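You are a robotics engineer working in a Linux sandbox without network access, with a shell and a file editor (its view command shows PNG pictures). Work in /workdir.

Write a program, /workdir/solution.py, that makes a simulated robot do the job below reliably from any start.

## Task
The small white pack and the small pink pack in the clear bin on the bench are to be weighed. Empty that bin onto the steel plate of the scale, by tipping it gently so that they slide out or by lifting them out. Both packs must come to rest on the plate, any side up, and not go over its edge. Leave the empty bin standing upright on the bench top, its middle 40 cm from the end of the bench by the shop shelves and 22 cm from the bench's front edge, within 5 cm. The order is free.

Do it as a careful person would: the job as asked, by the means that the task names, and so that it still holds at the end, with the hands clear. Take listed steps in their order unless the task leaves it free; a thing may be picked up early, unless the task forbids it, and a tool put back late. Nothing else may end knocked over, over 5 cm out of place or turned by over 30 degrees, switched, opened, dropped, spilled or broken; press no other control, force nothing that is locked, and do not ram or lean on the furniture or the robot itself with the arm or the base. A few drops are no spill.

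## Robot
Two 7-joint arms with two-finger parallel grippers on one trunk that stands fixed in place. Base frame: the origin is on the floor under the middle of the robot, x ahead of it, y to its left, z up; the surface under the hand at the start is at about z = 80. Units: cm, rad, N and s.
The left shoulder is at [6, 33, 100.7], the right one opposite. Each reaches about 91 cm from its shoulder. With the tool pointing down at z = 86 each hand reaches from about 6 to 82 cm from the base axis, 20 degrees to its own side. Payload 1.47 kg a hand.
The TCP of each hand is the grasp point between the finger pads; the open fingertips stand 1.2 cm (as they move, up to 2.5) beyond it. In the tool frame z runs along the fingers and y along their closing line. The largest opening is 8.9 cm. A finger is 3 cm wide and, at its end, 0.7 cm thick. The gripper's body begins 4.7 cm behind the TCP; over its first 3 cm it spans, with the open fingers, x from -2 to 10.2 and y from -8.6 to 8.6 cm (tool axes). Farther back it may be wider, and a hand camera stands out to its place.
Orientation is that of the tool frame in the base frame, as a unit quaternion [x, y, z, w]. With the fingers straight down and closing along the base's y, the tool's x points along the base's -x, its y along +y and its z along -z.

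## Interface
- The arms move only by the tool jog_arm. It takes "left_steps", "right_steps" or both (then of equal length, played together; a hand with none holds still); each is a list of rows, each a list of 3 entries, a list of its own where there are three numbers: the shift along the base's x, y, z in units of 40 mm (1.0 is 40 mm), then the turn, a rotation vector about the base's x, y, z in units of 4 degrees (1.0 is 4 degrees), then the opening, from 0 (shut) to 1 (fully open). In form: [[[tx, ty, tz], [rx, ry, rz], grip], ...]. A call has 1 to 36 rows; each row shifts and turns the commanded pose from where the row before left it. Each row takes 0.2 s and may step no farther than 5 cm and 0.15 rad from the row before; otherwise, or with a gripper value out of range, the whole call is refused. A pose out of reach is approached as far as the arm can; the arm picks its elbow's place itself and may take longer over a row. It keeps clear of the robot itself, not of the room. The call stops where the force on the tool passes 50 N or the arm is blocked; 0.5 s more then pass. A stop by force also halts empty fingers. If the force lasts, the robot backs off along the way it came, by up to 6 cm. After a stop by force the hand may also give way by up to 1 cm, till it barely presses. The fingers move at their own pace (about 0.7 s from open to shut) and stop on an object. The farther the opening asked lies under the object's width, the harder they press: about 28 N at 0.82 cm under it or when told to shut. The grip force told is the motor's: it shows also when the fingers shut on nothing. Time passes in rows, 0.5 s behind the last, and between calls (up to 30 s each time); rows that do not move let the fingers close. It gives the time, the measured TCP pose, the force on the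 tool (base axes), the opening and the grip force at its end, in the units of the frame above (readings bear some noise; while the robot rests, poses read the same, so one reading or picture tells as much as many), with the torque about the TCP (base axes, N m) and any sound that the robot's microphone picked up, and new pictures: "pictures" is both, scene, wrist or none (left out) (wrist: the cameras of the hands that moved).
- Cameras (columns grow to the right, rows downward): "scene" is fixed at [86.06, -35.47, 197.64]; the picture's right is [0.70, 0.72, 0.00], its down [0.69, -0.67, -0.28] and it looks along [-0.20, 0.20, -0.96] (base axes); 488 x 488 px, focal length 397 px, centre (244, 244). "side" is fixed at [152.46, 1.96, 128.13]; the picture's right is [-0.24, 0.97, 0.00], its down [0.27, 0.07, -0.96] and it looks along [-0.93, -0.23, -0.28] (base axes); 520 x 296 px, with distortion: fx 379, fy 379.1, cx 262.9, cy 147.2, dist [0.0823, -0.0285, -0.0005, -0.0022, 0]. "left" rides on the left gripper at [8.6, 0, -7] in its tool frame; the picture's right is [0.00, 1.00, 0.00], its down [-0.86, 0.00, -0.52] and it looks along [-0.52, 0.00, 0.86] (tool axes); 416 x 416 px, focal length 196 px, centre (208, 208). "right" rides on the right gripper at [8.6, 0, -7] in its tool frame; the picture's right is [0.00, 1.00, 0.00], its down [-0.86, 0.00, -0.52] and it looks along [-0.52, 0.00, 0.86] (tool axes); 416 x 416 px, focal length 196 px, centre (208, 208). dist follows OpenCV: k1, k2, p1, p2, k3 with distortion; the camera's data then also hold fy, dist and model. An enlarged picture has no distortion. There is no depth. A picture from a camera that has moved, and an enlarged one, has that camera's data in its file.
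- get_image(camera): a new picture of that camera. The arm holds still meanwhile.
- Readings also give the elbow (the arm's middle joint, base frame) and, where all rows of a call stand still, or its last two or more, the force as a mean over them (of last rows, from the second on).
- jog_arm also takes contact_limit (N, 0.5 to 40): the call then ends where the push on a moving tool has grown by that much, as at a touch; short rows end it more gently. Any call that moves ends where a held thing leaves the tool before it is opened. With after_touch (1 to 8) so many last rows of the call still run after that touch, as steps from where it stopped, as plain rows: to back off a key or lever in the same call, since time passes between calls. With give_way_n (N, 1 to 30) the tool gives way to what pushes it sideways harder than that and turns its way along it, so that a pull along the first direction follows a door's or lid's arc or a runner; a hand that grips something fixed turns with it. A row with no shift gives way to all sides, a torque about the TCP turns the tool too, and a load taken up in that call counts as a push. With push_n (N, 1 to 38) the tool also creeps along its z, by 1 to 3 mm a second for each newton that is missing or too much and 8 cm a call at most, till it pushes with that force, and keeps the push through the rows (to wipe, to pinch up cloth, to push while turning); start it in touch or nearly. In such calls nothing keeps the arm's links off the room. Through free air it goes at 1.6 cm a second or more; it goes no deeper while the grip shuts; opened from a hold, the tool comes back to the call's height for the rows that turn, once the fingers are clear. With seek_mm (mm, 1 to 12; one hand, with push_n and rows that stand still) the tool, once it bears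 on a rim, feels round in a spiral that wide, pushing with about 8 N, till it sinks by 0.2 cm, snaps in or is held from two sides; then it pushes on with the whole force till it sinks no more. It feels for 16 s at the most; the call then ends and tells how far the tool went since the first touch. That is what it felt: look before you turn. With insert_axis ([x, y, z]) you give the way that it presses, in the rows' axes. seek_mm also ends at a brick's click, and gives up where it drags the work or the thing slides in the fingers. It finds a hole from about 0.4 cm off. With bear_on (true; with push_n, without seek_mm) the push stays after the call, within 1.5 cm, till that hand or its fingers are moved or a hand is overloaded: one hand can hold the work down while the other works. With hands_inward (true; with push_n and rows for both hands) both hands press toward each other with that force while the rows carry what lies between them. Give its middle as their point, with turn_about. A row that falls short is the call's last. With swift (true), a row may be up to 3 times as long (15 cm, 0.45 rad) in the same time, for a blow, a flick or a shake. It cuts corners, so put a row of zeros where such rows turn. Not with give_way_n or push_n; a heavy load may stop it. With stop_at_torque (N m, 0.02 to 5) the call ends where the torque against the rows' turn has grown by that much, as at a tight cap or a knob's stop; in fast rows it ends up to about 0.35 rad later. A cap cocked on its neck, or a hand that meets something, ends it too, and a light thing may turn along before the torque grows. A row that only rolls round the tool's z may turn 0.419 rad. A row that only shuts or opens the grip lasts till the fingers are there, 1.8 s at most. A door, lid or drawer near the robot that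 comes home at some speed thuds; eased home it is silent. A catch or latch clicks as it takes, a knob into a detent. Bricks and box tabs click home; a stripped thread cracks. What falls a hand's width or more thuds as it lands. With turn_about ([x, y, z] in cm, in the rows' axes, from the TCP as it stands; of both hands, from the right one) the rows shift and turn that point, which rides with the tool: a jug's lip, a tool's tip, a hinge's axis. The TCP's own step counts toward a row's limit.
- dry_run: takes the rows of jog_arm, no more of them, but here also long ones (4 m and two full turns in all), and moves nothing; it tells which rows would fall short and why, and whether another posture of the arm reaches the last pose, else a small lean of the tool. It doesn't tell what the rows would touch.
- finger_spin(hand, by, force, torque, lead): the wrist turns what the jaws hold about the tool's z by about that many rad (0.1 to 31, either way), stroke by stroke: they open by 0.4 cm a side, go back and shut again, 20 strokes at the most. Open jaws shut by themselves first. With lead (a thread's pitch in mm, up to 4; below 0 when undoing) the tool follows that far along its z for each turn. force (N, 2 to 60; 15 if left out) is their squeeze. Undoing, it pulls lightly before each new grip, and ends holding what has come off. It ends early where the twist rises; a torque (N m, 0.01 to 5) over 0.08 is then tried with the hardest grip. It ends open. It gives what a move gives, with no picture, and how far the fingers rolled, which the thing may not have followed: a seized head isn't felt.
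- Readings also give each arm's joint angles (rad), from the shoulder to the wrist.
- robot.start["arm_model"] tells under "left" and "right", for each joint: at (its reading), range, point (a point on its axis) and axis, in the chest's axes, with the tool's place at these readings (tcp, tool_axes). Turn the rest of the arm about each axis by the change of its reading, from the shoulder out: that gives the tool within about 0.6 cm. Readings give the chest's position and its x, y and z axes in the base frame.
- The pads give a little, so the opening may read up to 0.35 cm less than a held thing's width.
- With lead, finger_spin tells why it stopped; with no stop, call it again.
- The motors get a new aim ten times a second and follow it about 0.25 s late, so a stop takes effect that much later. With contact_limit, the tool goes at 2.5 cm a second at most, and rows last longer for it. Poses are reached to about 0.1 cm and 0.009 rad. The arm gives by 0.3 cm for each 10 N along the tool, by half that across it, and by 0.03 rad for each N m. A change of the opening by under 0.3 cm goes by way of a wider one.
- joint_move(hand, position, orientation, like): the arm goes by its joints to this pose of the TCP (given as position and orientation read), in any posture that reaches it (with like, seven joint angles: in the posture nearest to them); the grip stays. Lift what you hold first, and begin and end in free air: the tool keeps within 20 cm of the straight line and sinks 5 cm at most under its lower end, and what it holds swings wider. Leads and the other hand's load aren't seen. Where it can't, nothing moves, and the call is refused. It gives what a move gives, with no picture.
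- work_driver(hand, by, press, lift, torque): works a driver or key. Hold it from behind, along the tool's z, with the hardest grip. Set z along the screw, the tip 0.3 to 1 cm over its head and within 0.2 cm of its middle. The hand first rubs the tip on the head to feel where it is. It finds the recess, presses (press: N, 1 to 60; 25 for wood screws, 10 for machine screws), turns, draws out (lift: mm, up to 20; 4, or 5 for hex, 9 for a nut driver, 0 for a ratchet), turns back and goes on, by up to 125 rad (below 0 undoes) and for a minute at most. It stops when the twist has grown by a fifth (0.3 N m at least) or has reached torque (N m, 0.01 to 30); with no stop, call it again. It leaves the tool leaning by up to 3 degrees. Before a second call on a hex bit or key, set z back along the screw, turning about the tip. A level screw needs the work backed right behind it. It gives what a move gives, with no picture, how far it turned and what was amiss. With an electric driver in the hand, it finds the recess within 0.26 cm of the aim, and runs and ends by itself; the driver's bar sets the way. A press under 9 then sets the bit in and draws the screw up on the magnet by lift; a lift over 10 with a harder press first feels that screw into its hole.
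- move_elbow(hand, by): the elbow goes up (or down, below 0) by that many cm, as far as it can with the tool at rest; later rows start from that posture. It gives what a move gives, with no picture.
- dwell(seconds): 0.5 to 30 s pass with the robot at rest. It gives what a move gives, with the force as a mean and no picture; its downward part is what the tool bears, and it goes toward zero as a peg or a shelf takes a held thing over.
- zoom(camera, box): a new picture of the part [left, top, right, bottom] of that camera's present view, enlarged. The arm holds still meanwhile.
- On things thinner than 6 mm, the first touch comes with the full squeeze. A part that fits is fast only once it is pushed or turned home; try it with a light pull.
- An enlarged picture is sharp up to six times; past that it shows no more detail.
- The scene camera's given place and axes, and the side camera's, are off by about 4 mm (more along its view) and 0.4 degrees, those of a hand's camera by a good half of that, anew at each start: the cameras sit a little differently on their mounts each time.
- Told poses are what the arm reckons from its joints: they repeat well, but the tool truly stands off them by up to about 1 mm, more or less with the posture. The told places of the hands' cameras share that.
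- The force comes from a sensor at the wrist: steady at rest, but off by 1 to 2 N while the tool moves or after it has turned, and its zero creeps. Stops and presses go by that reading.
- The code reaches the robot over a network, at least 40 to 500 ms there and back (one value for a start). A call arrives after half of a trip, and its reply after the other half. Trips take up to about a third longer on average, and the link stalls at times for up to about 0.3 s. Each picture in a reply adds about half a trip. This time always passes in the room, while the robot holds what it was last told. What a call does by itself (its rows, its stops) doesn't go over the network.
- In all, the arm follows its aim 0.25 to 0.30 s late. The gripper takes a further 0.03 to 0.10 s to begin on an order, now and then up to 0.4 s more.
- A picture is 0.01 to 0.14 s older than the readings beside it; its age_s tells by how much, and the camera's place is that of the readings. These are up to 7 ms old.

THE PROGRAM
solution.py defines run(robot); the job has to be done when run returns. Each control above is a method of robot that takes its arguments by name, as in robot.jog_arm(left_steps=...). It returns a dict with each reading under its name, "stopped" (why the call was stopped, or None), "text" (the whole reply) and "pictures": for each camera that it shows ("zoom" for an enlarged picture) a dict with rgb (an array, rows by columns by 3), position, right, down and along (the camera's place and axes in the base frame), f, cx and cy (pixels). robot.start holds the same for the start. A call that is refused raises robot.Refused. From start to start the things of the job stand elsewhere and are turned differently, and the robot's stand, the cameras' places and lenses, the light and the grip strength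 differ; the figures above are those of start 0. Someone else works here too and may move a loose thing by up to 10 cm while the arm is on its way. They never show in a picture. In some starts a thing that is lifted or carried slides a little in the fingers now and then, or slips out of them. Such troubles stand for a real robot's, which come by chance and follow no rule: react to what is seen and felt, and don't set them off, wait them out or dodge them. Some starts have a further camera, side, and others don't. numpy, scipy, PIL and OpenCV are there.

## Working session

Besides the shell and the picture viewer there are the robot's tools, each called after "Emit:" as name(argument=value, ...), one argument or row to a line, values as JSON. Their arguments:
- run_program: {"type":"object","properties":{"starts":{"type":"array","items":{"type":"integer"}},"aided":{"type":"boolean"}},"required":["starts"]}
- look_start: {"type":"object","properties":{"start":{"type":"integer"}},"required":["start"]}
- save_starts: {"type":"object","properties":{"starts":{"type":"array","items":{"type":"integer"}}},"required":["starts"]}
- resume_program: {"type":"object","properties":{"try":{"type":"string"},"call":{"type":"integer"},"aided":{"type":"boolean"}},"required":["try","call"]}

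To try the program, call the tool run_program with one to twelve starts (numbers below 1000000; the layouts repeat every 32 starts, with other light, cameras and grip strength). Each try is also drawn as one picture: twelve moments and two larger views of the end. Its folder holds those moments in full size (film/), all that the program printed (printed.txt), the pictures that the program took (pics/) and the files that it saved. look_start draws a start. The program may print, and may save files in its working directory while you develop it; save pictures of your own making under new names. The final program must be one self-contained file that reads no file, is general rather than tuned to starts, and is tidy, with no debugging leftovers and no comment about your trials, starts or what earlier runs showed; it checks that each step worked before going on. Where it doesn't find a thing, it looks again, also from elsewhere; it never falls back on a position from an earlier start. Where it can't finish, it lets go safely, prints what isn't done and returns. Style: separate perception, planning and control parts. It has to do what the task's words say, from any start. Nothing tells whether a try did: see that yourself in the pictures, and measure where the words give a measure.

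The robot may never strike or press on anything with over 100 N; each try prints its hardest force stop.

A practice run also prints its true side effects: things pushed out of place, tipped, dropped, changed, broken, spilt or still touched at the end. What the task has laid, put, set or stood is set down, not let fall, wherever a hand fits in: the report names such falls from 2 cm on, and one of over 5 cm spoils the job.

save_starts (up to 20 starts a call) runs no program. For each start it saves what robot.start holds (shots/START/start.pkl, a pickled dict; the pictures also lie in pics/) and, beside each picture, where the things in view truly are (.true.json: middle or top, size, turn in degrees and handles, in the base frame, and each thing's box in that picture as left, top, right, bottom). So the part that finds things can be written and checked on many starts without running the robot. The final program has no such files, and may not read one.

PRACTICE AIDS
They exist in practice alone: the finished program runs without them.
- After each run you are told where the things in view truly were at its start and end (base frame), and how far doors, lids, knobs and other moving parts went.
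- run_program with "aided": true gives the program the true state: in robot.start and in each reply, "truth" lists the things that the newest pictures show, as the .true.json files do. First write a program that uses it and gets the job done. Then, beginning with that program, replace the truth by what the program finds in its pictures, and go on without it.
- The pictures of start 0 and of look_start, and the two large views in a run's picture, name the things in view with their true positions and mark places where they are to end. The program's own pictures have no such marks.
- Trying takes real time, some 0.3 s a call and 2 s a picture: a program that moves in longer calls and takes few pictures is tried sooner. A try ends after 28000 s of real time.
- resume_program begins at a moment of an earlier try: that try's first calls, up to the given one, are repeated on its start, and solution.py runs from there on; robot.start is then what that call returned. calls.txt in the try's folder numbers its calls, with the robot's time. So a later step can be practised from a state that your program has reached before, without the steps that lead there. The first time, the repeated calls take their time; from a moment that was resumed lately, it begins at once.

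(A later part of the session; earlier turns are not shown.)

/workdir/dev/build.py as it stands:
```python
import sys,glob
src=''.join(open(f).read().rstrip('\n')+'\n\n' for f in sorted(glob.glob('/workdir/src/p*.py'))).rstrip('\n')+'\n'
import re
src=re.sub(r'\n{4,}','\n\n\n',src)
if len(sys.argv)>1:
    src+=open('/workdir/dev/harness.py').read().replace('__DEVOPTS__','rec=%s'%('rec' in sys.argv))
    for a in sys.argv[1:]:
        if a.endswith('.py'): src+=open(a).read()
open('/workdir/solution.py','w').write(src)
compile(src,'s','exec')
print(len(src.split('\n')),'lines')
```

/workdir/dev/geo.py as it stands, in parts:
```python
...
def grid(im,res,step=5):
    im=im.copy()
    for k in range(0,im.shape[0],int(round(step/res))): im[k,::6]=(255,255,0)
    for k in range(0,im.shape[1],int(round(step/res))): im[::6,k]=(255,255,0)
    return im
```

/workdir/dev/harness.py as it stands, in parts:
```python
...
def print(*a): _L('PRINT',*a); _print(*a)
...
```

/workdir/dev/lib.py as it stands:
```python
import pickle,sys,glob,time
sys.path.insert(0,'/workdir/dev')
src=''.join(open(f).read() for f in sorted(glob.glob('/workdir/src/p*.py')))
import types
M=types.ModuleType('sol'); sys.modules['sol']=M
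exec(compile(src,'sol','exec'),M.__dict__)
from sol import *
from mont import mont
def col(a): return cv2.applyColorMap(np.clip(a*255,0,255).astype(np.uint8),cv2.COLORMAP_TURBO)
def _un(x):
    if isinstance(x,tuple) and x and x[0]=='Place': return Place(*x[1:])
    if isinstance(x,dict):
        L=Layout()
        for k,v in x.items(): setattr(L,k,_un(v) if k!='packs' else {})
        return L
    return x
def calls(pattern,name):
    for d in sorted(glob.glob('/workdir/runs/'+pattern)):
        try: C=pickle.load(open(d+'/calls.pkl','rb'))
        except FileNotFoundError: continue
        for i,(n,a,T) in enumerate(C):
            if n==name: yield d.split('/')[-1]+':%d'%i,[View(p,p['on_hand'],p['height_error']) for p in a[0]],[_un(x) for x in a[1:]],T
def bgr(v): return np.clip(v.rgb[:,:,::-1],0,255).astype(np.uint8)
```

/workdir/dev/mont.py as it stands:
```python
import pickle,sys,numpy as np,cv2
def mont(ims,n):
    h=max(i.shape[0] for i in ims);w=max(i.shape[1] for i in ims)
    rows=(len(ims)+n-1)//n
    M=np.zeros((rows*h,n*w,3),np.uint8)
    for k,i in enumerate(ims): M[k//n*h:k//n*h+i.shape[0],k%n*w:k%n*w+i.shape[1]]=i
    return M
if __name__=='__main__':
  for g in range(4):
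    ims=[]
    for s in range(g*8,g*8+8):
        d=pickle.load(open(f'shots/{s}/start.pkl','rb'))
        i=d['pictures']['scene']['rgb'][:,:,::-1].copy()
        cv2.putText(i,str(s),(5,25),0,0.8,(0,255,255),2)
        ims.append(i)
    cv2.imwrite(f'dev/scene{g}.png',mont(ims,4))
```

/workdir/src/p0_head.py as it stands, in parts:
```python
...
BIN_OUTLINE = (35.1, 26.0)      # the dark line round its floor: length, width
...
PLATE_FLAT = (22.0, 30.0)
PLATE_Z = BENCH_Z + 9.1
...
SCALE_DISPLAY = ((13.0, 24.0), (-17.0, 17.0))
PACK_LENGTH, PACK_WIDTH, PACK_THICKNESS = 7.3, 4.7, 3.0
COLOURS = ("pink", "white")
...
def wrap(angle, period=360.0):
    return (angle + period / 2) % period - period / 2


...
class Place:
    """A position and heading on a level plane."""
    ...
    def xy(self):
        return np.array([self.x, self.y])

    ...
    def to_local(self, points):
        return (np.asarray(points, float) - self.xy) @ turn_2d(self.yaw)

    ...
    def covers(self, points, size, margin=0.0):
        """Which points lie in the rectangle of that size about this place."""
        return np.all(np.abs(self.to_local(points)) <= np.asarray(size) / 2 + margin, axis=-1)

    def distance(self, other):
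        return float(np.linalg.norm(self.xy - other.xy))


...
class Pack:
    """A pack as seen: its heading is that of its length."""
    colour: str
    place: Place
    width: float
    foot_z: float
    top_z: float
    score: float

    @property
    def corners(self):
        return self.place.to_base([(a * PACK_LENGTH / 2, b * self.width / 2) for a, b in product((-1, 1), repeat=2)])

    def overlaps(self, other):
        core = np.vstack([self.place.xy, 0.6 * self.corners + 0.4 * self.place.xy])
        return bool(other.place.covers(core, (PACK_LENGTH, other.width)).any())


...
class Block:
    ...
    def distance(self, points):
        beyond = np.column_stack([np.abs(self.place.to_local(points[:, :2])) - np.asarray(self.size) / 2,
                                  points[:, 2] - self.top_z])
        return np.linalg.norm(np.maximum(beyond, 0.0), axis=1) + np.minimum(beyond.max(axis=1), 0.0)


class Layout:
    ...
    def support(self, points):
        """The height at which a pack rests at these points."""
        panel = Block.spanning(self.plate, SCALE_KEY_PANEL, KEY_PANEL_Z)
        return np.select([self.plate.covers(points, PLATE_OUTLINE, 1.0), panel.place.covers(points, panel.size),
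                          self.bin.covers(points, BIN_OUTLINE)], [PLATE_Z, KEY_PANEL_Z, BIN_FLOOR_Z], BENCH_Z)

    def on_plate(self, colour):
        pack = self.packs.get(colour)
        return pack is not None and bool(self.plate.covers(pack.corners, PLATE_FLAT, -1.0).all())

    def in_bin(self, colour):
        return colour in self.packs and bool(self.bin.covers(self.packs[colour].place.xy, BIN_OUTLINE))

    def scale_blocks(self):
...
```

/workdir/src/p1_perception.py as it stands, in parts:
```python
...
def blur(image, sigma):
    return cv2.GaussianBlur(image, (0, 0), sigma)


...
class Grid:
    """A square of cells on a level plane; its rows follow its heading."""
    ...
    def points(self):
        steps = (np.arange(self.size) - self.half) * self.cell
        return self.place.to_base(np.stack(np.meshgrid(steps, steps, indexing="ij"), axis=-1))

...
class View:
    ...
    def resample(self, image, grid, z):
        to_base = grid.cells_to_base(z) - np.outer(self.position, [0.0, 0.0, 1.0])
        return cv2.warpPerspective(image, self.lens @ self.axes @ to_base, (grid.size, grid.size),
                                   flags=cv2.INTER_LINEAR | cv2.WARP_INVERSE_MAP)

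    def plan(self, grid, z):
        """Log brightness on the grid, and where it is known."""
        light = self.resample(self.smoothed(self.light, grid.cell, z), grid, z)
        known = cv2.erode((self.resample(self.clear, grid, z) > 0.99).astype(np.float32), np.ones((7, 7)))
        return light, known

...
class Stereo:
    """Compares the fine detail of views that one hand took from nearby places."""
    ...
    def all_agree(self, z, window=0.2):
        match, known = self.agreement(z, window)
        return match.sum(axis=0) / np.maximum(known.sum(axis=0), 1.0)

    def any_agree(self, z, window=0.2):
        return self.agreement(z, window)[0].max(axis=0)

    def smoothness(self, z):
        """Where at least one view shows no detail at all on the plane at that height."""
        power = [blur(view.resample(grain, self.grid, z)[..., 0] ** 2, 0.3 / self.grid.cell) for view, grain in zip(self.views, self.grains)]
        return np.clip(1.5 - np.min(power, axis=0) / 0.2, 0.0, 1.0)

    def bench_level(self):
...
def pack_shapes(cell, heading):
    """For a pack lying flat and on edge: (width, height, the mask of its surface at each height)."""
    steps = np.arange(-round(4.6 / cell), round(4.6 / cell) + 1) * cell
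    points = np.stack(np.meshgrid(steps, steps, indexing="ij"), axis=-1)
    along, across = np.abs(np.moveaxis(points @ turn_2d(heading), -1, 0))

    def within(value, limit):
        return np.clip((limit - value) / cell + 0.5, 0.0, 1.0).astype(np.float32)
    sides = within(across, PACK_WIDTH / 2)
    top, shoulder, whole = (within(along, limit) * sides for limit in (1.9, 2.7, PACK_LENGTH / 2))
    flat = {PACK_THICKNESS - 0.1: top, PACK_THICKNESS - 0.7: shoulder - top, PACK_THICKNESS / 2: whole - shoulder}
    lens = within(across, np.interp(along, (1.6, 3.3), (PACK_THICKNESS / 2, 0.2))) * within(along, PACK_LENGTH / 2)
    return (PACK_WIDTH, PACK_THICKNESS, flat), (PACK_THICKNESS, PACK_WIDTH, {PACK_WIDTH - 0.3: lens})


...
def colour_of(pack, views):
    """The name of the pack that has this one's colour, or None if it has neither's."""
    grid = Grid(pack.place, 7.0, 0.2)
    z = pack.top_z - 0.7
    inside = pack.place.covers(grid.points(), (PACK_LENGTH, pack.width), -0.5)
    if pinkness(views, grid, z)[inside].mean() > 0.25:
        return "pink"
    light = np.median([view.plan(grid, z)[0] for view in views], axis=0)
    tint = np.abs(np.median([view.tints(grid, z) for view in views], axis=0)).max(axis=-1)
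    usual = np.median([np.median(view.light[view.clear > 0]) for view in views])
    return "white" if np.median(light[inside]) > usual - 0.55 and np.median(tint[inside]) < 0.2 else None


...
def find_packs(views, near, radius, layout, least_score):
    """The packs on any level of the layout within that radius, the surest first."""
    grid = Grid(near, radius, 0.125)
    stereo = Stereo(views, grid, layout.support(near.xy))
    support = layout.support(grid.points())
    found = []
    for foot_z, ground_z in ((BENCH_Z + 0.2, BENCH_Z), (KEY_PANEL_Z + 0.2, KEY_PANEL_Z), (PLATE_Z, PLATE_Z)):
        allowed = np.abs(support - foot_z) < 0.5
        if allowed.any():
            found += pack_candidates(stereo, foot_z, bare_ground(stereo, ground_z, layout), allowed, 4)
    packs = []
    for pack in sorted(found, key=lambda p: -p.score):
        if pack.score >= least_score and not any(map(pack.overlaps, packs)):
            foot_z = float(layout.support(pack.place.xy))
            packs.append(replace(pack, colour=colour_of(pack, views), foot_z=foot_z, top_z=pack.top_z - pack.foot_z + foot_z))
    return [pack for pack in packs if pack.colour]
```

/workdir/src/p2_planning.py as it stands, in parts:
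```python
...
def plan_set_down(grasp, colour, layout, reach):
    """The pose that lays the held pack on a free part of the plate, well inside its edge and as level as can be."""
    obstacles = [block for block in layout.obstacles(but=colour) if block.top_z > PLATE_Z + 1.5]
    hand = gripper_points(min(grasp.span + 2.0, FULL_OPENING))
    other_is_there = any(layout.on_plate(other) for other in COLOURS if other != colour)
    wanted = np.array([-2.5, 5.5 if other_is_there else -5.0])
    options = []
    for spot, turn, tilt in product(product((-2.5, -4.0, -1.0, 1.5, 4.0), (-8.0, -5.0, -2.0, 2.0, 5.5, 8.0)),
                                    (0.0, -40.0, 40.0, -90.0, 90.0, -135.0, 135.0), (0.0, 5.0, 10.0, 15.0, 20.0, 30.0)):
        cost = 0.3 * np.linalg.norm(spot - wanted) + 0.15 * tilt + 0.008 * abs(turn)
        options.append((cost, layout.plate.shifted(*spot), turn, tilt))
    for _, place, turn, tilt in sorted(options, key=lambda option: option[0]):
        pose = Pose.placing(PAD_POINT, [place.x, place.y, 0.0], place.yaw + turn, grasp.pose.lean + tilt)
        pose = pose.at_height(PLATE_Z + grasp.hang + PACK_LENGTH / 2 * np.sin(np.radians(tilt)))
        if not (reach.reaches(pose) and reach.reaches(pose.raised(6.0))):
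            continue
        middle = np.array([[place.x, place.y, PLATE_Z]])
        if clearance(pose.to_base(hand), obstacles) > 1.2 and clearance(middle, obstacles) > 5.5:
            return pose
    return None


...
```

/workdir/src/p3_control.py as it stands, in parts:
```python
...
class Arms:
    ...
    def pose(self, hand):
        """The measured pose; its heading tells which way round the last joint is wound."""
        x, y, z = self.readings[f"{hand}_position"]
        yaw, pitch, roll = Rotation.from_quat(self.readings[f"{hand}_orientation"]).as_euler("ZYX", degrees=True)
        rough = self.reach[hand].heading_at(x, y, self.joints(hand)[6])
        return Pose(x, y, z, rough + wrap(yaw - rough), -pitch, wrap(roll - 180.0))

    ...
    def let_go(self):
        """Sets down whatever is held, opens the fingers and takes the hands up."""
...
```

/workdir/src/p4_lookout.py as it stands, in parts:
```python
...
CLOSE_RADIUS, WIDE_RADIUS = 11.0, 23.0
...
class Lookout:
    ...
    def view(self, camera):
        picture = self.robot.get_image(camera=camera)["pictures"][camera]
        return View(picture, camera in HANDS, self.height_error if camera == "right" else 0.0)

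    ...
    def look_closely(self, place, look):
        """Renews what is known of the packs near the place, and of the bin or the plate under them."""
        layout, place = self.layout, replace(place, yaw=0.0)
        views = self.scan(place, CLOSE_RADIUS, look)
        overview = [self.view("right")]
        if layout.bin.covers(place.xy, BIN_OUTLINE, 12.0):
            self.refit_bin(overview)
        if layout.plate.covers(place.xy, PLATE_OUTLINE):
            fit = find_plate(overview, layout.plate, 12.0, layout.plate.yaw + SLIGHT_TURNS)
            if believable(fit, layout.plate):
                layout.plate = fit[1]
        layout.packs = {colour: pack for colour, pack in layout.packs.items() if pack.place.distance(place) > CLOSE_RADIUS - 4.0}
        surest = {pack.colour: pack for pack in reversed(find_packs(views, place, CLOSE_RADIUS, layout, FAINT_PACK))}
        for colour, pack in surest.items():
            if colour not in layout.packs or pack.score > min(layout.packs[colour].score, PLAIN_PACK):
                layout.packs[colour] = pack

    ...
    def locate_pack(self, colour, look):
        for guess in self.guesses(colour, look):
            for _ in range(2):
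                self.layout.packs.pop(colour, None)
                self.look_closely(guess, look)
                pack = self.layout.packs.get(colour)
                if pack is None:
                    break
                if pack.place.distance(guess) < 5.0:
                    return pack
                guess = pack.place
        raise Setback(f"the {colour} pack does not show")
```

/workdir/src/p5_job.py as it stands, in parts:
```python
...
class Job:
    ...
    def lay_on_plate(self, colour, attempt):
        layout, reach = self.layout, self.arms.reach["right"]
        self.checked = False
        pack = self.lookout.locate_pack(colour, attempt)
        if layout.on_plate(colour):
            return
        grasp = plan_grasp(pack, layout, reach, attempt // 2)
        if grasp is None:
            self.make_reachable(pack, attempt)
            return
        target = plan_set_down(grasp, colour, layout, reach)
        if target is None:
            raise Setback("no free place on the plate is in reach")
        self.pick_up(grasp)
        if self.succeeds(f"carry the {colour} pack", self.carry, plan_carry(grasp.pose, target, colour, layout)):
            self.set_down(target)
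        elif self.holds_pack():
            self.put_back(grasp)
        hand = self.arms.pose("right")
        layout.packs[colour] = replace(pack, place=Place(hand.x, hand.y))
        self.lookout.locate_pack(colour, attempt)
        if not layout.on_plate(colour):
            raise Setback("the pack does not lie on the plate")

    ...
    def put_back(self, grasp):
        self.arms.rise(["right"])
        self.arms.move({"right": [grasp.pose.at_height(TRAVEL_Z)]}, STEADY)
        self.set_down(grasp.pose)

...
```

```bash
cd /workdir && cat > dev/e9.py <<'E'
from lib import *
ims=[]
for name,V,a,T in calls('01[24]_*','find_packs'):
    near,radius,lay=a[:3]
    if radius>12: continue
    for c,n in(('white','milk biscuit pack'),('pink','peach biscuit pack')):
        t=T[n]; xy=np.array(t['centre'][:2]); z=t['centre'][2]
        if np.abs(xy-near.xy).max()<5 and (abs(z-82.5)<0.35 or abs(z-91.5)<0.2):
            F=[p for p in find_packs(V,near,radius,lay,-0.2) if np.linalg.norm(p.place.xy-xy)<2.5]
            print(name,c,t['centre'],[(p.colour,round(p.score,2),p.width,round(p.place.yaw)) for p in F])
            ims.append((name,c,[np.clip(v.resample(v.rgb,Grid(Place(*xy),6,0.05),z+2.0),0,255).astype(np.uint8)[::-1,::-1,::-1] for v in V]))
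pickle.dump(ims,open('dev/edge.pkl','wb'))
print(len(ims))
E
python dev/e9.py
```

```text
012_start8:14 white [71.6, -14.3, 82.4] [('white', 0.02, 3.0, -30)]
012_start8:17 white [71.6, -14.3, 82.4] [('white', 0.05, 3.0, -30)]
012_start8:19 white [80.3, -49.1, 91.5] [('white', 0.13, 3.0, -85)]
012_start8:21 pink [66.5, 1.6, 82.8] [('pink', 0.16, 3.0, -10)]
012_start8:23 pink [82.7, -38.6, 91.5] [('pink', 0.17, 3.0, 5)]
012_start8:32 pink [82.7, -38.6, 91.5] [('pink', 0.22, 3.0, 0)]
012_start8:34 white [80.3, -49.1, 91.5] [('white', 0.1, 3.0, -85)]
014_start14:17 pink [44.6, -8.9, 82.8] [('pink', 0.17, 3.0, 15)]
014_start14:23 pink [44.6, -8.9, 82.8] [('pink', 0.21, 3.0, 15)]
014_start14:37 pink [75.8, -33.4, 91.5] [('pink', 0.16, 3.0, 40)]
014_start14:39 pink [75.8, -33.4, 91.5] [('pink', 0.24, 3.0, 35)]
014_start16:20 white [53.5, -6.9, 82.4] [('white', -0.01, 3.0, 25)]
014_start16:23 white [53.5, -6.9, 82.4] [('white', 0.02, 3.0, 25)]
014_start16:26 white [53.5, -6.9, 82.4] [('white', 0.0, 3.0, 25)]
014_start16:33 white [53.5, -6.9, 82.4] [('white', -0.02, 3.0, 25)]
014_start16:38 white [53.5, -6.9, 82.4] [('white', -0.02, 3.0, 25)]
014_start16:50 white [53.5, -6.9, 82.4] [('white', 0.03, 3.0, 20)]
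014_start16:55 white [53.5, -6.9, 82.4] [('white', 0.02, 3.0, 25)]
014_start16:58 white [53.5, -6.9, 82.4] [('white', 0.04, 3.0, 25)]
014_start16:60 white [76.5, -44.0, 91.5] [('white', 0.02, 3.0, 5)]
014_start16:63 white [76.5, -44.0, 91.5] [('white', 0.03, 3.0, 5)]
014_start16:94 white [78.1, -49.4, 91.5] []
014_start16:97 white [78.1, -49.4, 91.5] []
014_start16:113 white [78.1, -49.4, 91.5] [('white', 0.04, 3.0, 25)]
014_start16:117 white [78.1, -49.4, 91.5] [('white', 0.04, 3.0, 25)]
25
```

```bash
cd /workdir && python - <<'E'
import pickle,numpy as np,cv2
I=pickle.load(open('dev/edge.pkl','rb'))
sel=[0,2,3,7,11,13,19,21]
rows=[np.hstack(I[i][2]) for i in sel]
im=np.vstack([np.hstack(rows[i:i+2]) for i in range(0,8,2)])
cv2.imwrite('dev/o.png',im); print(im.shape,[I[i][:2] for i in sel])
E
grep -E "TRUTH|PRINT|plan_|find_packs" runs/014_start16/log.txt | cut -c1-170 | sed -n 66,110p
```

```text
(964, 1446, 3) [('012_start8:14', 'white'), ('012_start8:19', 'white'), ('012_start8:21', 'pink'), ('014_start14:17', 'pink'), ('014_start16:20', 'white'), ('014_start16:26', 'white'), ('014_start16:60', 'white'), ('014_start16:94', 'white')]
  TRUTH [('milk', [53.4, -6.3, 97.1], 17.0, 91)]
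  TRUTH [('milk', [76.5, -43.9, 93.9], -51.0, 90), ('roun', [72.0, -76.0, 81.0], -78.0, 90)]
  TRUTH [('milk', [76.5, -44.0, 91.5], -45.0, 90)]
  TRUTH [('milk', [76.5, -44.0, 91.5], 19.0, 90)]
  * find_packs [] 0.8s
  * find_packs [white(76.5,-43.7,5.0) w3.0 z89.1 s0.01, white(96.0,-38.0,-15.0) w3.0 z80.0 s-0.01] 1.9s
  * find_packs [] 0.3s
  * find_packs [] 0.6s
  * find_packs [] 1.3s
  * find_packs [pink(57.3,13.0,-75.0) w4.7 z80.4 s0.12] 1.4s
  * find_packs [pink(55.5,11.3,10.0) w4.7 z80.4 s0.13] 1.3s
  * find_packs [pink(55.5,11.7,10.0) w4.7 z80.4 s0.49] 0.5s
  * find_packs [pink(55.8,11.8,10.0) w4.7 z80.4 s0.50] 0.5s
  * find_packs [pink(55.5,11.8,10.0) w4.7 z80.4 s0.29] 0.7s
PRINT Could not lay the white pack on the plate this time: the white pack does not show.
  * find_packs [pink(55.5,11.7,10.0) w4.7 z80.4 s0.40] 0.6s
  * find_packs [pink(55.5,11.8,10.0) w4.7 z80.4 s0.26] 0.7s
  * find_packs [pink(55.8,11.8,10.0) w4.7 z80.4 s0.49] 0.7s
  * find_packs [white(41.3,-26.2,80.0) w4.7 z80.0 s0.14, pink(55.8,11.3,5.0) w4.7 z80.4 s0.14] 1.5s
  * find_packs [] 0.4s
  * find_packs [pink(55.8,11.5,10.0) w4.7 z80.4 s0.41] 1.9s
  * find_packs [white(41.0,-25.0,80.0) w4.7 z80.0 s0.20] 1.3s
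  * find_packs [] 0.3s
  * find_packs [] 1.6s
PRINT Could not lay the white pack on the plate this time: the white pack does not show.
  * find_packs [pink(55.7,11.9,10.0) w4.7 z80.4 s0.60] 0.4s
  * find_packs [pink(55.7,11.9,10.0) w4.7 z80.4 s0.56] 0.4s
  * plan_grasp G[P(55.2,11.8,83.5,10,30) span 4.7 open 7.7] 0.5s
  * plan_set_down P(75.0,-44.0,92.2,-0,30) 0.0s
  TRUTH [('peac', [55.8, 11.9, 92.9], -80.0, 90)]
  TRUTH [('milk', [77.9, -48.5, 91.5], 18.0, 90), ('peac', [75.6, -44.0, 92.8], -90.0, 90)]
  TRUTH [('peac', [75.6, -44.0, 90.6], -90.0, 90)]
  TRUTH [('milk', [78.1, -49.4, 91.5], 18.0, 90)]
  * find_packs [pink(75.3,-44.0,0.0) w4.7 z89.1 s0.53, white(77.0,-49.5,50.0) w3.0 z89.1 s0.06] 0.9s
  * plan_rim_leans {'left': 10.0, 'right': 10.0} 0.0s
  * plan_rim_opening 5.50 0.0s
PRINT Could not stand the bin at its place this time: the fingers did not close on both walls.
  * plan_rim_leans {'left': 10.0, 'right': 10.0} 0.0s
  * plan_rim_opening 5.50 0.0s
  TRUTH [('rose', [49.9, 12.2, 87.9], -90.0, 0)]
  TRUTH [('rose', [46.1, 25.0, 87.0], -91.0, 3)]
  TRUTH [('rose', [46.1, 25.4, 86.3], -91.0, 0)]
PRINT Could not stand the bin at its place this time: the carrying was stopped: the held thing left the tool.
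  * plan_rim_leans {'left': 10.0, 'right': 10.0} 0.0s
  * plan_rim_opening 5.50 0.0s
```

View /workdir/dev/o.png

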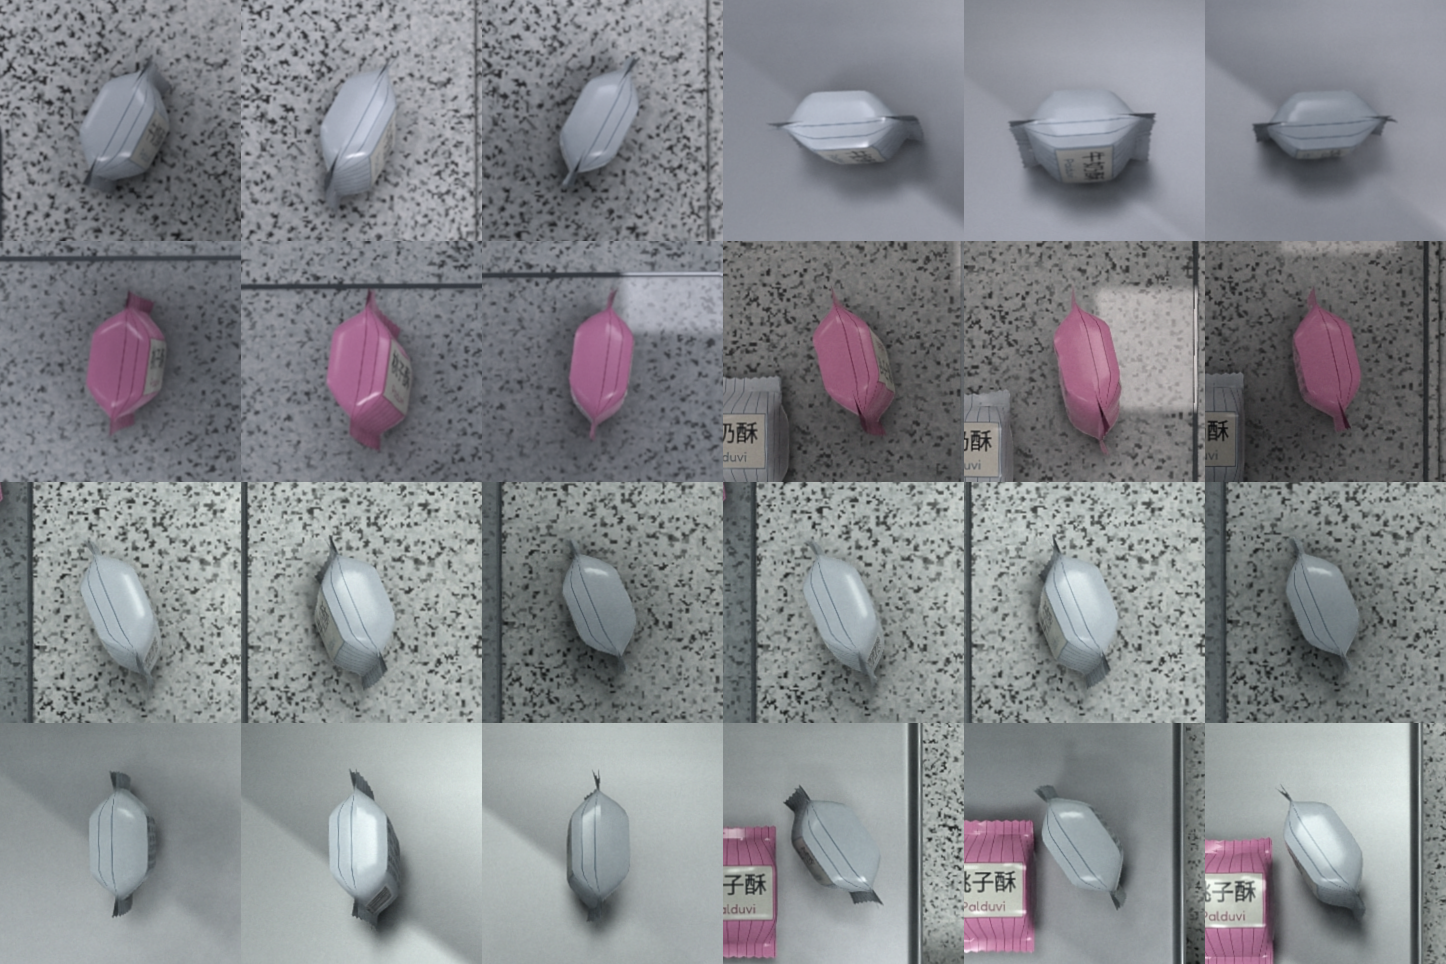

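```bash
cd /workdir && cat > dev/e10.py <<'E'
from lib import *
want=['012_start8:14','012_start8:19','014_start14:17','014_start16:20','014_start16:60','014_start16:94']
rows=[]
for name,V,a,T in calls('01[24]_*','find_packs'):
    if name not in want: continue
    near,radius,lay=a[:3]
    t=T['peach biscuit pack' if '14:17' in name else 'milk biscuit pack']; xy=np.array(t['centre'][:2]); z=t['centre'][2]
    g=Grid(Place(*xy),8,0.125); foot=float(lay.support(xy)); S=Stereo(V,g,foot)
    ims=[np.clip(V[2].resample(V[2].rgb,g,foot+4.5),0,255).astype(np.uint8)[:,:,::-1]]
    for h in (3.8,4.2,4.6): ims.append(col(S.all_agree(foot+h)))
    ims.append(col(np.maximum(S.any_agree(foot-0.12),S.any_agree(foot+0.12)))); ims.append(col(S.smoothness(foot+2)))
    P=[blur(v.resample(gr,g,foot+4.5)[...,0]**2,0.3/g.cell) for v,gr in zip(V,S.grains)]
    ims.append(col(np.max(P,axis=0)))
    rows.append(np.hstack(ims))
cv2.imwrite('dev/o.png',cv2.resize(np.vstack(rows),None,fx=1.5,fy=1.5))
E
python dev/e10.py
```

```text
(no output)
```

View /workdir/dev/o.png

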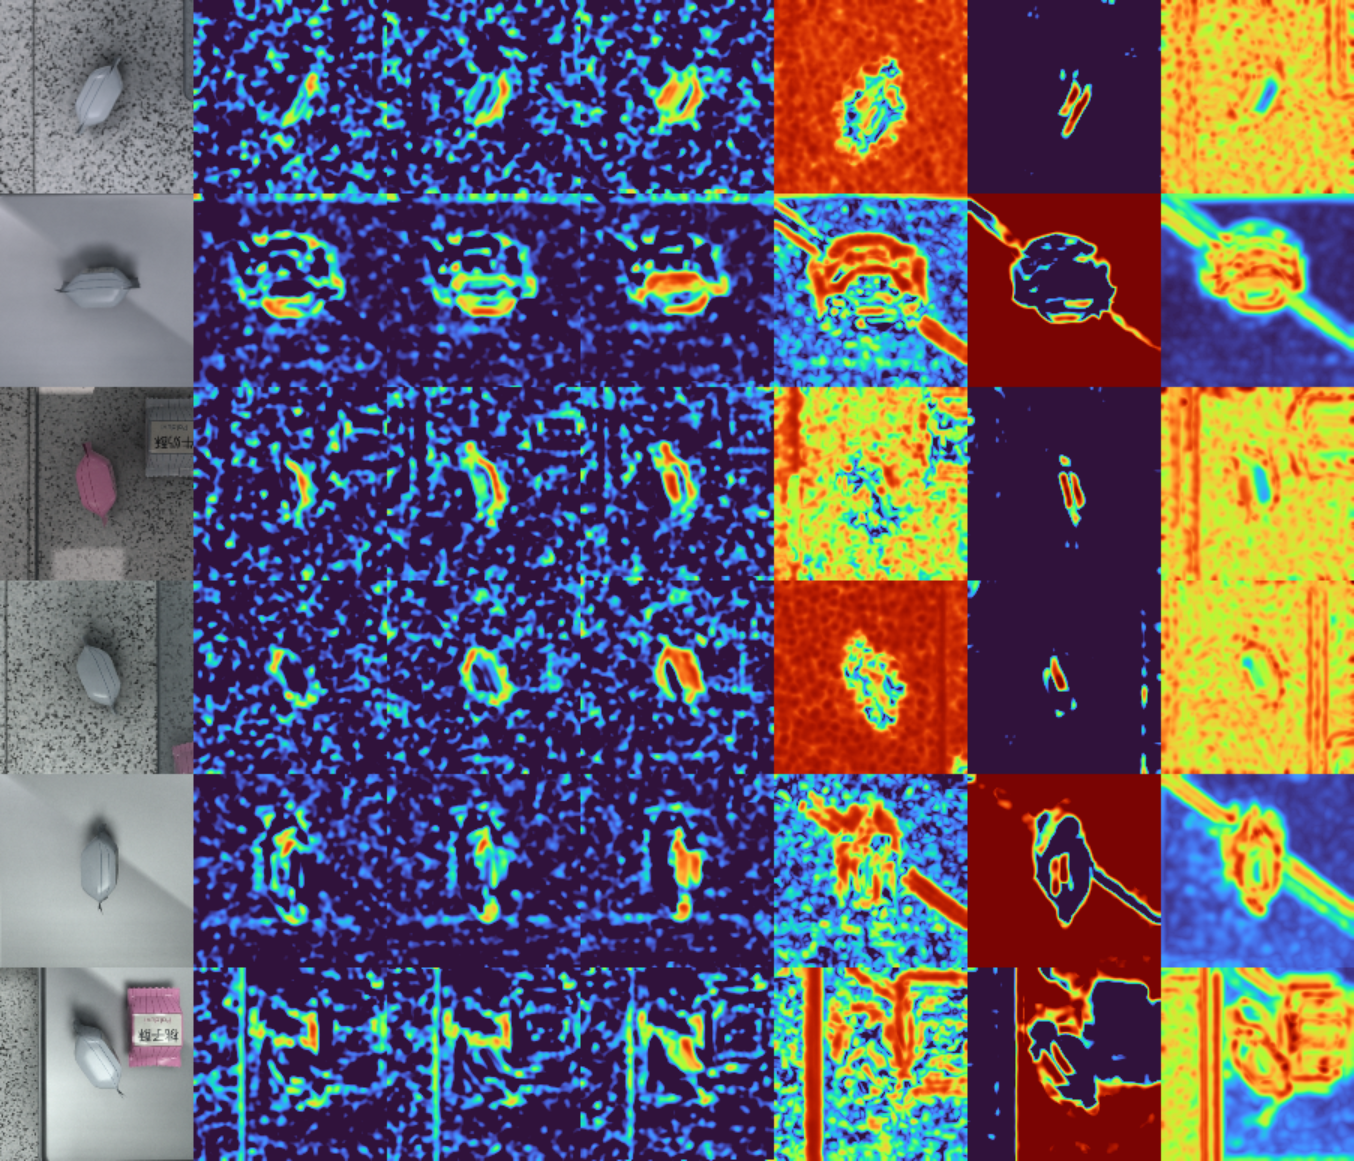

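```bash
cd /workdir && cat > dev/e11.py <<'E'
from lib import *
import sys
from collections import defaultdict
pat=sys.argv[1]; only=sys.argv[2] if len(sys.argv)>2 else 'close'
S=defaultdict(list)
for name,V,a,T in calls(pat,'find_packs'):
    if 'milk biscuit pack' not in T: continue
    near,radius,lay=a[:3]; kind='close' if radius<12 else 'wide'
    if only not in(kind,'all'): continue
    F=find_packs(V,near,radius,lay,-0.1)
    for c,n in(('white','milk biscuit pack'),('pink','peach biscuit pack')):
        t=T[n]; xy=np.array(t['centre'][:2]); z=t['centre'][2]; inview=np.abs(xy-near.xy).max()<radius-4
        edge=abs(z-82.55)<0.35 or abs(z-91.5)<0.2
        hit=[p for p in F if np.linalg.norm(p.place.xy-xy)<3]
        lvl=('plate' if z>87 else 'low')+(' edge' if edge else '')
        if inview:
            if not hit or hit[0].colour!=c: print('MISS',name,kind,c,lvl,[(p.colour,round(p.score,2)) for p in hit],t['centre']); continue
            p=hit[0]; e=np.linalg.norm(p.place.xy-xy); h=0 if edge else abs(wrap(p.place.yaw-t['yaw']-90,180))
            S[kind,c,lvl].append((p.score,e,h))
            if kind=='close' and (e>1.0 or h>12 or (p.width<4)!=edge): print('POOR',name,c,lvl,'%.2f'%p.score,e.round(1),round(h),p.width)
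        F=[p for p in F if p not in hit and (inview or np.linalg.norm(p.place.xy-xy)>7)]
    for p in F:
        S[kind,'false','plate' if p.foot_z>87 else 'low'].append((p.score,0,0))
        if p.score>(0.02 if kind=='close' else 0.06): print('FALSE',name,kind,p.colour,p.place.xy.round(1),p.foot_z,p.width,'%.2f'%p.score)
for k in sorted(S):
    a=np.array(S[k]); print(k,len(a),'score %.2f %.2f %.2f'%(a[:,0].min(),np.median(a[:,0]),a[:,0].max()),'err max %.1f %.0f'%(a[:,1].max(),a[:,2].max()))
E
time python dev/e11.py '01[0-4]_*'
```

```text
POOR 014_start16:85 white plate edge 0.06 1.1 0 3.0
POOR 014_start16:94 white plate edge -0.05 2.8 0 3.0
POOR 014_start16:97 white plate edge -0.05 2.7 0 3.0
POOR 014_start16:113 white plate edge 0.04 1.0 0 3.0
POOR 014_start9:19 white plate 0.22 0.2 80 4.7
('close', 'false', 'low') 51 score -0.10 -0.06 0.00 err max 0.0 0
('close', 'false', 'plate') 3 score -0.10 -0.10 -0.09 err max 0.0 0
('close', 'pink', 'low') 48 score 0.36 0.48 0.60 err max 0.6 4
('close', 'pink', 'low edge') 4 score 0.07 0.17 0.21 err max 0.7 0
('close', 'pink', 'plate') 31 score 0.45 0.51 0.58 err max 0.5 5
('close', 'pink', 'plate edge') 4 score 0.16 0.19 0.24 err max 0.4 0
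('close', 'white', 'low') 21 score 0.13 0.24 0.37 err max 0.6 5
('close', 'white', 'low edge') 12 score -0.02 0.02 0.05 err max 0.6 0
('close', 'white', 'plate') 29 score 0.19 0.31 0.41 err max 0.9 80
('close', 'white', 'plate edge') 10 score -0.05 0.04 0.13 err max 2.8 0
real	1m54.205s
user	1m50.294s
sys	0m3.939s
```

```bash
cd /workdir && cp src/p1_perception.py dev/p1_old.py && python - <<'E'
def sub(path,a,b):
    s=open(path).read(); assert s.count(a)==1,(path,a,s.count(a)); open(path,'w').write(s.replace(a,b))
P='src/p1_perception.py'
sub(P,'''    lens = within(across, np.interp(along, (1.6, 3.3), (PACK_THICKNESS / 2, 0.2))) * within(along, PACK_LENGTH / 2)
    return (PACK_WIDTH, PACK_THICKNESS, flat), (PACK_THICKNESS, PACK_WIDTH, {PACK_WIDTH - 0.3: lens})
''','''    half_width = np.interp(along, (1.4, 3.0), (PACK_THICKNESS / 2, 0.3))
    ridge, lens = (within(across, half_width - inset) * within(along, PACK_LENGTH / 2 - 2 * inset) for inset in (0.4, -0.1))
    on_edge = {PACK_WIDTH - 0.05: ridge, PACK_WIDTH - 0.5: lens - ridge}
    return (PACK_WIDTH, PACK_THICKNESS, flat), (PACK_THICKNESS, PACK_WIDTH, on_edge)
''')
E
time python dev/e11.py '01[24]_*'
```

```text
POOR 014_start16:85 white plate edge 0.04 1.1 0 3.0
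MISS 014_start16:94 close white plate edge [] [78.1, -49.4, 91.5]
MISS 014_start16:97 close white plate edge [] [78.1, -49.4, 91.5]
POOR 014_start9:19 white plate 0.22 0.2 80 4.7
('close', 'false', 'low') 31 score -0.10 -0.07 -0.00 err max 0.0 0
('close', 'pink', 'low') 40 score 0.36 0.50 0.60 err max 0.6 4
('close', 'pink', 'low edge') 4 score 0.09 0.17 0.18 err max 0.6 0
('close', 'pink', 'plate') 15 score 0.46 0.52 0.58 err max 0.5 5
('close', 'pink', 'plate edge') 4 score 0.16 0.19 0.24 err max 0.4 0
('close', 'white', 'low') 13 score 0.13 0.22 0.37 err max 0.6 5
('close', 'white', 'low edge') 12 score -0.03 0.01 0.03 err max 0.6 0
('close', 'white', 'plate') 13 score 0.19 0.31 0.41 err max 0.7 80
('close', 'white', 'plate edge') 8 score 0.00 0.03 0.11 err max 1.1 0
real	1m30.022s
user	1m27.138s
sys	0m2.610s
```

```bash
cd /workdir && cp dev/p1_old.py src/p1_perception.py && python - <<'E'
def sub(path,a,b):
    s=open(path).read(); assert s.count(a)==1,(path,a,s.count(a)); open(path,'w').write(s.replace(a,b))
P='src/p1_perception.py'
sub(P,"def any_agree(self, z, window=0.2):","def any_agree(self, z, window=0.4):")
sub(P,"        return np.clip(1.5 - np.min(power, axis=0) / 0.2, 0.0, 1.0)\n","        smooth = np.clip(1.5 - np.min(power, axis=0) / 0.2, 0.0, 1.0)\n        return cv2.morphologyEx(smooth, cv2.MORPH_OPEN, np.ones((int(1.6 / self.grid.cell),) * 2, np.uint8))\n")
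E
(time python dev/e11.py '01[0-4]_*' close) > dev/a.txt 2>&1 & (time python dev/e11.py '01[0-4]_*' wide) > dev/b.txt 2>&1; wait; cat dev/a.txt dev/b.txt
```

```text
POOR 014_start16:85 white plate edge 0.08 1.1 0 3.0
POOR 014_start16:94 white plate edge -0.02 2.8 0 3.0
POOR 014_start16:97 white plate edge -0.02 2.7 0 3.0
POOR 014_start9:19 white plate 0.26 0.2 80 4.7
('close', 'false', 'low') 52 score -0.09 -0.06 0.02 err max 0.0 0
('close', 'false', 'plate') 4 score -0.09 -0.07 -0.04 err max 0.0 0
('close', 'pink', 'low') 48 score 0.46 0.60 0.71 err max 0.6 5
('close', 'pink', 'low edge') 4 score 0.13 0.24 0.28 err max 0.7 0
('close', 'pink', 'plate') 31 score 0.47 0.54 0.61 err max 0.5 5
('close', 'pink', 'plate edge') 4 score 0.20 0.22 0.27 err max 0.4 0
('close', 'white', 'low') 21 score 0.25 0.35 0.49 err max 0.6 5
('close', 'white', 'low edge') 12 score 0.03 0.08 0.13 err max 0.6 0
('close', 'white', 'plate') 29 score 0.24 0.35 0.45 err max 0.8 80
('close', 'white', 'plate edge') 10 score -0.02 0.07 0.14 err max 2.8 0

real	2m5.808s
user	1m59.199s
sys	0m4.101s
FALSE 014_start14:35 wide white [ 96.3 -38.5] 80.0 3.0 0.07
FALSE 014_start16:41 wide white [ 94.3 -39. ] 80.0 3.0 0.07
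MISS 014_start16:53 wide white low edge [] [53.5, -6.9, 82.4]
FALSE 014_start16:61 wide white [ 96.  -38.2] 80.0 3.0 0.08
FALSE 014_start16:77 wide white [ 41. -25.] 80.0 4.7 0.33
FALSE 014_start16:95 wide white [ 95.5 -38.2] 80.0 3.0 0.09
FALSE 014_start16:111 wide white [ 95.8 -38.5] 80.0 3.0 0.15
MISS 014_start17:17 wide white plate [] [67.8, -37.3, 90.6]
FALSE 014_start17:20 wide white [ 91.3 -47.4] 80.0 3.0 0.10
('wide', 'false', 'low') 26 score -0.07 -0.01 0.33 err max 0.0 0
('wide', 'false', 'plate') 13 score -0.10 -0.08 -0.05 err max 0.0 0
('wide', 'pink', 'low') 33 score 0.35 0.42 0.61 err max 0.5 6
('wide', 'pink', 'low edge') 2 score 0.22 0.23 0.24 err max 0.3 0
('wide', 'pink', 'plate') 2 score 0.57 0.61 0.64 err max 0.2 5
('wide', 'pink', 'plate edge') 1 score 0.19 0.19 0.19 err max 0.2 0
('wide', 'white', 'low') 19 score 0.19 0.26 0.38 err max 0.5 3
('wide', 'white', 'low edge') 8 score 0.01 0.07 0.14 err max 0.8 0
('wide', 'white', 'plate') 2 score 0.30 0.30 0.31 err max 0.3 7
('wide', 'white', 'plate edge') 4 score 0.02 0.07 0.11 err max 1.1 0

real	1m50.029s
user	1m46.746s
sys	0m2.460s
```

```bash
cd /workdir && python - <<'E'
def sub(path,a,b):
    s=open(path).read(); assert s.count(a)==1,(path,a,s.count(a)); open(path,'w').write(s.replace(a,b))
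H='src/p0_head.py'
sub(H,'''    """A pack as seen: its heading is that of its length."""''','''    """A pack as seen, or with a score of zero as only supposed. Its heading is that of its length."""''')
sub(H,'''    def on_plate(self, colour):
        pack = self.packs.get(colour)
        return pack is not None and bool(self.plate.covers(pack.corners, PLATE_FLAT, -1.0).all())

    def in_bin(self, colour):
        return colour in self.packs and bool(self.bin.covers(self.packs[colour].place.xy, BIN_OUTLINE))
''','''    def suppose(self, colour, place):
        """Takes the pack to be there, any side up, until a look shows where it is."""
        foot_z = float(self.support(place.xy))
        self.packs[colour] = Pack(colour, place, PACK_WIDTH, foot_z, foot_z + PACK_WIDTH, 0.0)

    def is_seen(self, colour):
        return colour in self.packs and self.packs[colour].score > 0.0

    def on_plate(self, colour):
        return self.is_seen(colour) and bool(self.plate.covers(self.packs[colour].corners, PLATE_FLAT, -1.0).all())

    def in_bin(self, colour):
        return self.is_seen(colour) and bool(self.bin.covers(self.packs[colour].place.xy, BIN_OUTLINE))
''')
P='src/p2_planning.py'
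sub(P,'''    other_is_there = any(layout.on_plate(other) for other in COLOURS if other != colour)
''','''    other_is_there = any(pack.foot_z == PLATE_Z for pack in layout.packs.values() if pack.colour != colour)
''')
P='src/p1_perception.py'
sub(P,'''    support = layout.support(grid.points())
''','''    support = layout.support(grid.points())
    before_display = layout.plate.to_local(grid.points())[..., 0] < SCALE_DISPLAY[0][0]
''')
sub(P,"allowed = np.abs(support - foot_z) < 0.5","allowed = before_display & (np.abs(support - foot_z) < 0.5)")
L='src/p4_lookout.py'
sub(L,'''        layout.packs = {colour: pack for colour, pack in layout.packs.items() if pack.place.distance(place) > CLOSE_RADIUS - 4.0}
''','''        for pack in list(layout.packs.values()):
            if pack.place.distance(place) < CLOSE_RADIUS - 4.0:
                layout.suppose(pack.colour, pack.place)
''')
sub(L,'''                self.layout.packs.pop(colour, None)
                self.look_closely(guess, look)
                pack = self.layout.packs.get(colour)
                if pack is None:
                    break
                if pack.place.distance(guess) < 5.0:
''','''                self.look_closely(guess, look)
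                if not self.layout.is_seen(colour):
                    break
                pack = self.layout.packs[colour]
                if pack.place.distance(guess) < 5.0:
''')
J='src/p5_job.py'
sub(J,'''            self.put_back(grasp)
        hand = self.arms.pose("right")
        layout.packs[colour] = replace(pack, place=Place(hand.x, hand.y))
''','''            self.put_back(grasp)
        else:
            self.arms.let_go()
        hand = self.arms.pose("right")
        layout.suppose(colour, Place(hand.x, hand.y, hand.yaw))
''')
E
cat > dev/e12.py <<'E'
from lib import *
import sol
def stats(pack,views):
    grid = Grid(pack.place, 7.0, 0.2); z = pack.top_z - 0.7
    inside = pack.place.covers(grid.points(), (PACK_LENGTH, pack.width), -0.5)
    ring = pack.place.covers(grid.points(), (PACK_LENGTH, pack.width), 1.5)
    light = np.median([view.plan(grid, z)[0] for view in views], axis=0)
    usual = np.median([np.median(view.light[view.clear > 0]) for view in views])
    return (np.percentile(light[inside],[15,50])-usual).round(2),(np.percentile(light[ring],[10,25])-usual).round(2)
old=sol.colour_of
sol.colour_of=lambda p,v:(old(p,v) or 'none')
for name,V,a,T in calls('01[04]_*','find_packs'):
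    near,radius,lay=a[:3]
    xy=np.array(T['milk biscuit pack']['centre'][:2]); cal=np.array(T['calculator']['centre'][:2])
    if min(np.abs(xy-near.xy).max(),np.abs(cal-near.xy).max())>radius-4: continue
    for p in find_packs(V,near,radius,lay,0.0):
        k='W' if np.linalg.norm(p.place.xy-xy)<3 else 'CALC' if np.linalg.norm(p.place.xy-cal)<8 else None
        if k: print(k,name,radius,p.colour,round(p.score,2),p.width,p.foot_z,*stats(p,V))
E
python dev/e12.py > dev/a.txt; grep CALC dev/a.txt; grep ^W dev/a.txt | awk '{print $3,$4,$6,$7,$8,$9,$10,$11,$12,$13}' | tr -d '[]' | sort -k5 -n | head -14
```

```text
CALC 014_start14:34 23.0 none 0.14 4.7 80.0 [-0.96 -0.87] [-1.03 -0.94]
CALC 014_start16:21 23.0 none 0.14 4.7 80.0 [-0.93 -0.84] [-0.92 -0.87]
CALC 014_start16:29 23.0 none 0.13 4.7 80.0 [-1.05 -0.96] [-1.04 -1.  ]
CALC 014_start16:36 23.0 none 0.14 4.7 80.0 [-0.89 -0.81] [-0.88 -0.84]
CALC 014_start16:40 23.0 none 0.16 4.7 80.0 [-1.02 -0.95] [-1.05 -1.  ]
CALC 014_start16:53 23.0 none 0.25 4.7 80.0 [-0.92 -0.84] [-0.95 -0.9 ]
CALC 014_start16:65 23.0 none 0.2 4.7 80.0 [-1.01 -0.75] [-1.03 -0.99]
CALC 014_start16:67 23.0 none 0.23 4.7 80.0 [-0.89 -0.82] [-0.92 -0.85]
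CALC 014_start16:67 23.0 none 0.17 4.7 80.0 [-0.83 -0.67] [-0.91 -0.83]
CALC 014_start16:74 23.0 none 0.29 4.7 80.0 [-0.97 -0.85] [-0.99 -0.93]
CALC 014_start16:75 11.0 none 0.37 4.7 80.0 [-0.94 -0.78] [-1.02 -0.94]
CALC 014_start16:77 23.0 white 0.33 4.7 80.0 [-0.96 -0.49] [-1.02 -0.96]
CALC 014_start16:77 23.0 none 0.11 4.7 80.0 [-1.02 -0.96] [-1.02 -0.98]
CALC 014_start16:78 11.0 none 0.43 4.7 80.0 [-1.04 -0.88] [-1.09 -1.02]
CALC 014_start16:99 23.0 none 0.24 4.7 80.0 [-1.01 -0.89] [-1.04 -0.99]
CALC 014_start16:101 23.0 none 0.17 4.7 80.0 [-0.99 -0.9 ] [-1.01 -0.94]
CALC 014_start16:108 23.0 none 0.12 4.7 80.0 [-1.03 -0.96] [-1.03 -0.97]
CALC 014_start16:110 23.0 none 0.14 4.7 80.0 [-1.05 -0.97] [-1.05 -1.01]
23.0 white 3.0 89.1 -0.33 0.17 -0.38 -0.13  
11.0 white 3.0 89.1 -0.29 0.1  -0.36 -0.14 
11.0 white 4.7 89.1 -0.26 -0.1  -0.24 -0.12 
23.0 white 3.0 89.1 -0.26 0.16 -0.33 -0.04  
11.0 white 4.7 89.1 -0.23 -0.1  -0.23 -0.1 
23.0 white 4.7 80.4 -0.2 0.02 -0.32 -0.24  
23.0 white 4.7 80.4 -0.19 -0.04 -0.33 -0.25  
11.0 white 4.7 89.1 -0.18 -0.04 -0.18 -0.08  
23.0 white 3.0 80.0 -0.18 0.01 -0.28 -0.18  
11.0 white 3.0 80.0 -0.16 0.11 -0.33 -0.18  
11.0 white 4.7 89.1 -0.16 -0.03 -0.18 -0.07  
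11.0 white 4.7 89.1 -0.16 -0.03 -0.19 -0.09  
11.0 white 4.7 89.1 -0.16 -0.04 -0.16 -0.07  
11.0 white 4.7 89.1 -0.16 -0.04 -0.29 -0.09  
```

```bash
cd /workdir && sed -i 's/np.median(light\[inside\]) > usual - 0.55/np.percentile(light[inside], 15) > usual - 0.6/' src/p1_perception.py && grep -n "percentile" src/p1_perception.py && python - <<'E'
import sys; sys.path.insert(0,'/workdir/dev')
from lib import *
for name,V,a,T in calls('014_start9','find_packs'):
    if name.endswith(':19'):
        t=T['milk biscuit pack']; print(t, find_packs(V,*a))
        cv2.imwrite('dev/o.png',np.hstack([np.clip(v.resample(v.rgb,Grid(Place(*t['centre'][:2]),10,0.06),92),0,255).astype(np.uint8)[::-1,::-1,::-1] for v in V]))
E
```

```text
273:    return "white" if np.percentile(light[inside], 15) > usual - 0.6 and np.median(tint[inside]) < 0.2 else None
{'name': 'milk biscuit pack', 'centre': [75.2, -53.7, 90.6], 'size': [4.7, 3.0, 7.3], 'yaw': -90.0, 'tilt': 90, 'foot_top_z': [89.1, 92.1]} [Pack(colour='white', place=Place(x=np.float64(75.01), y=np.float64(-53.56), yaw=np.float64(-80.0)), width=4.7, foot_z=89.1, top_z=92.1, score=0.25660452246665955)]
```

View /workdir/dev/o.png

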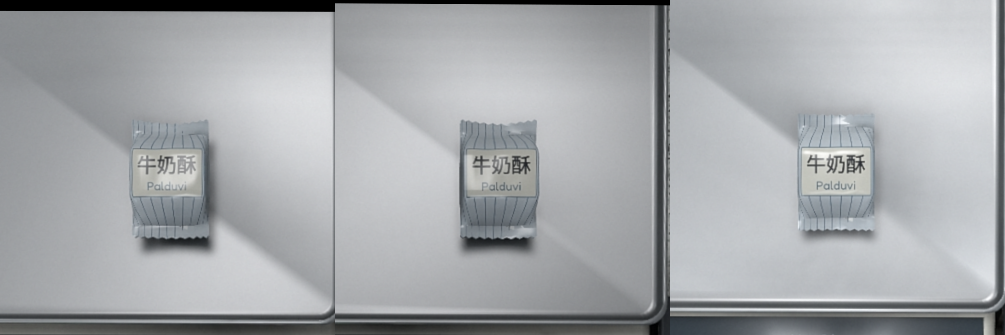

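```bash
cd /workdir && python dev/build.py dev rec
```

```text
1378 lines
```

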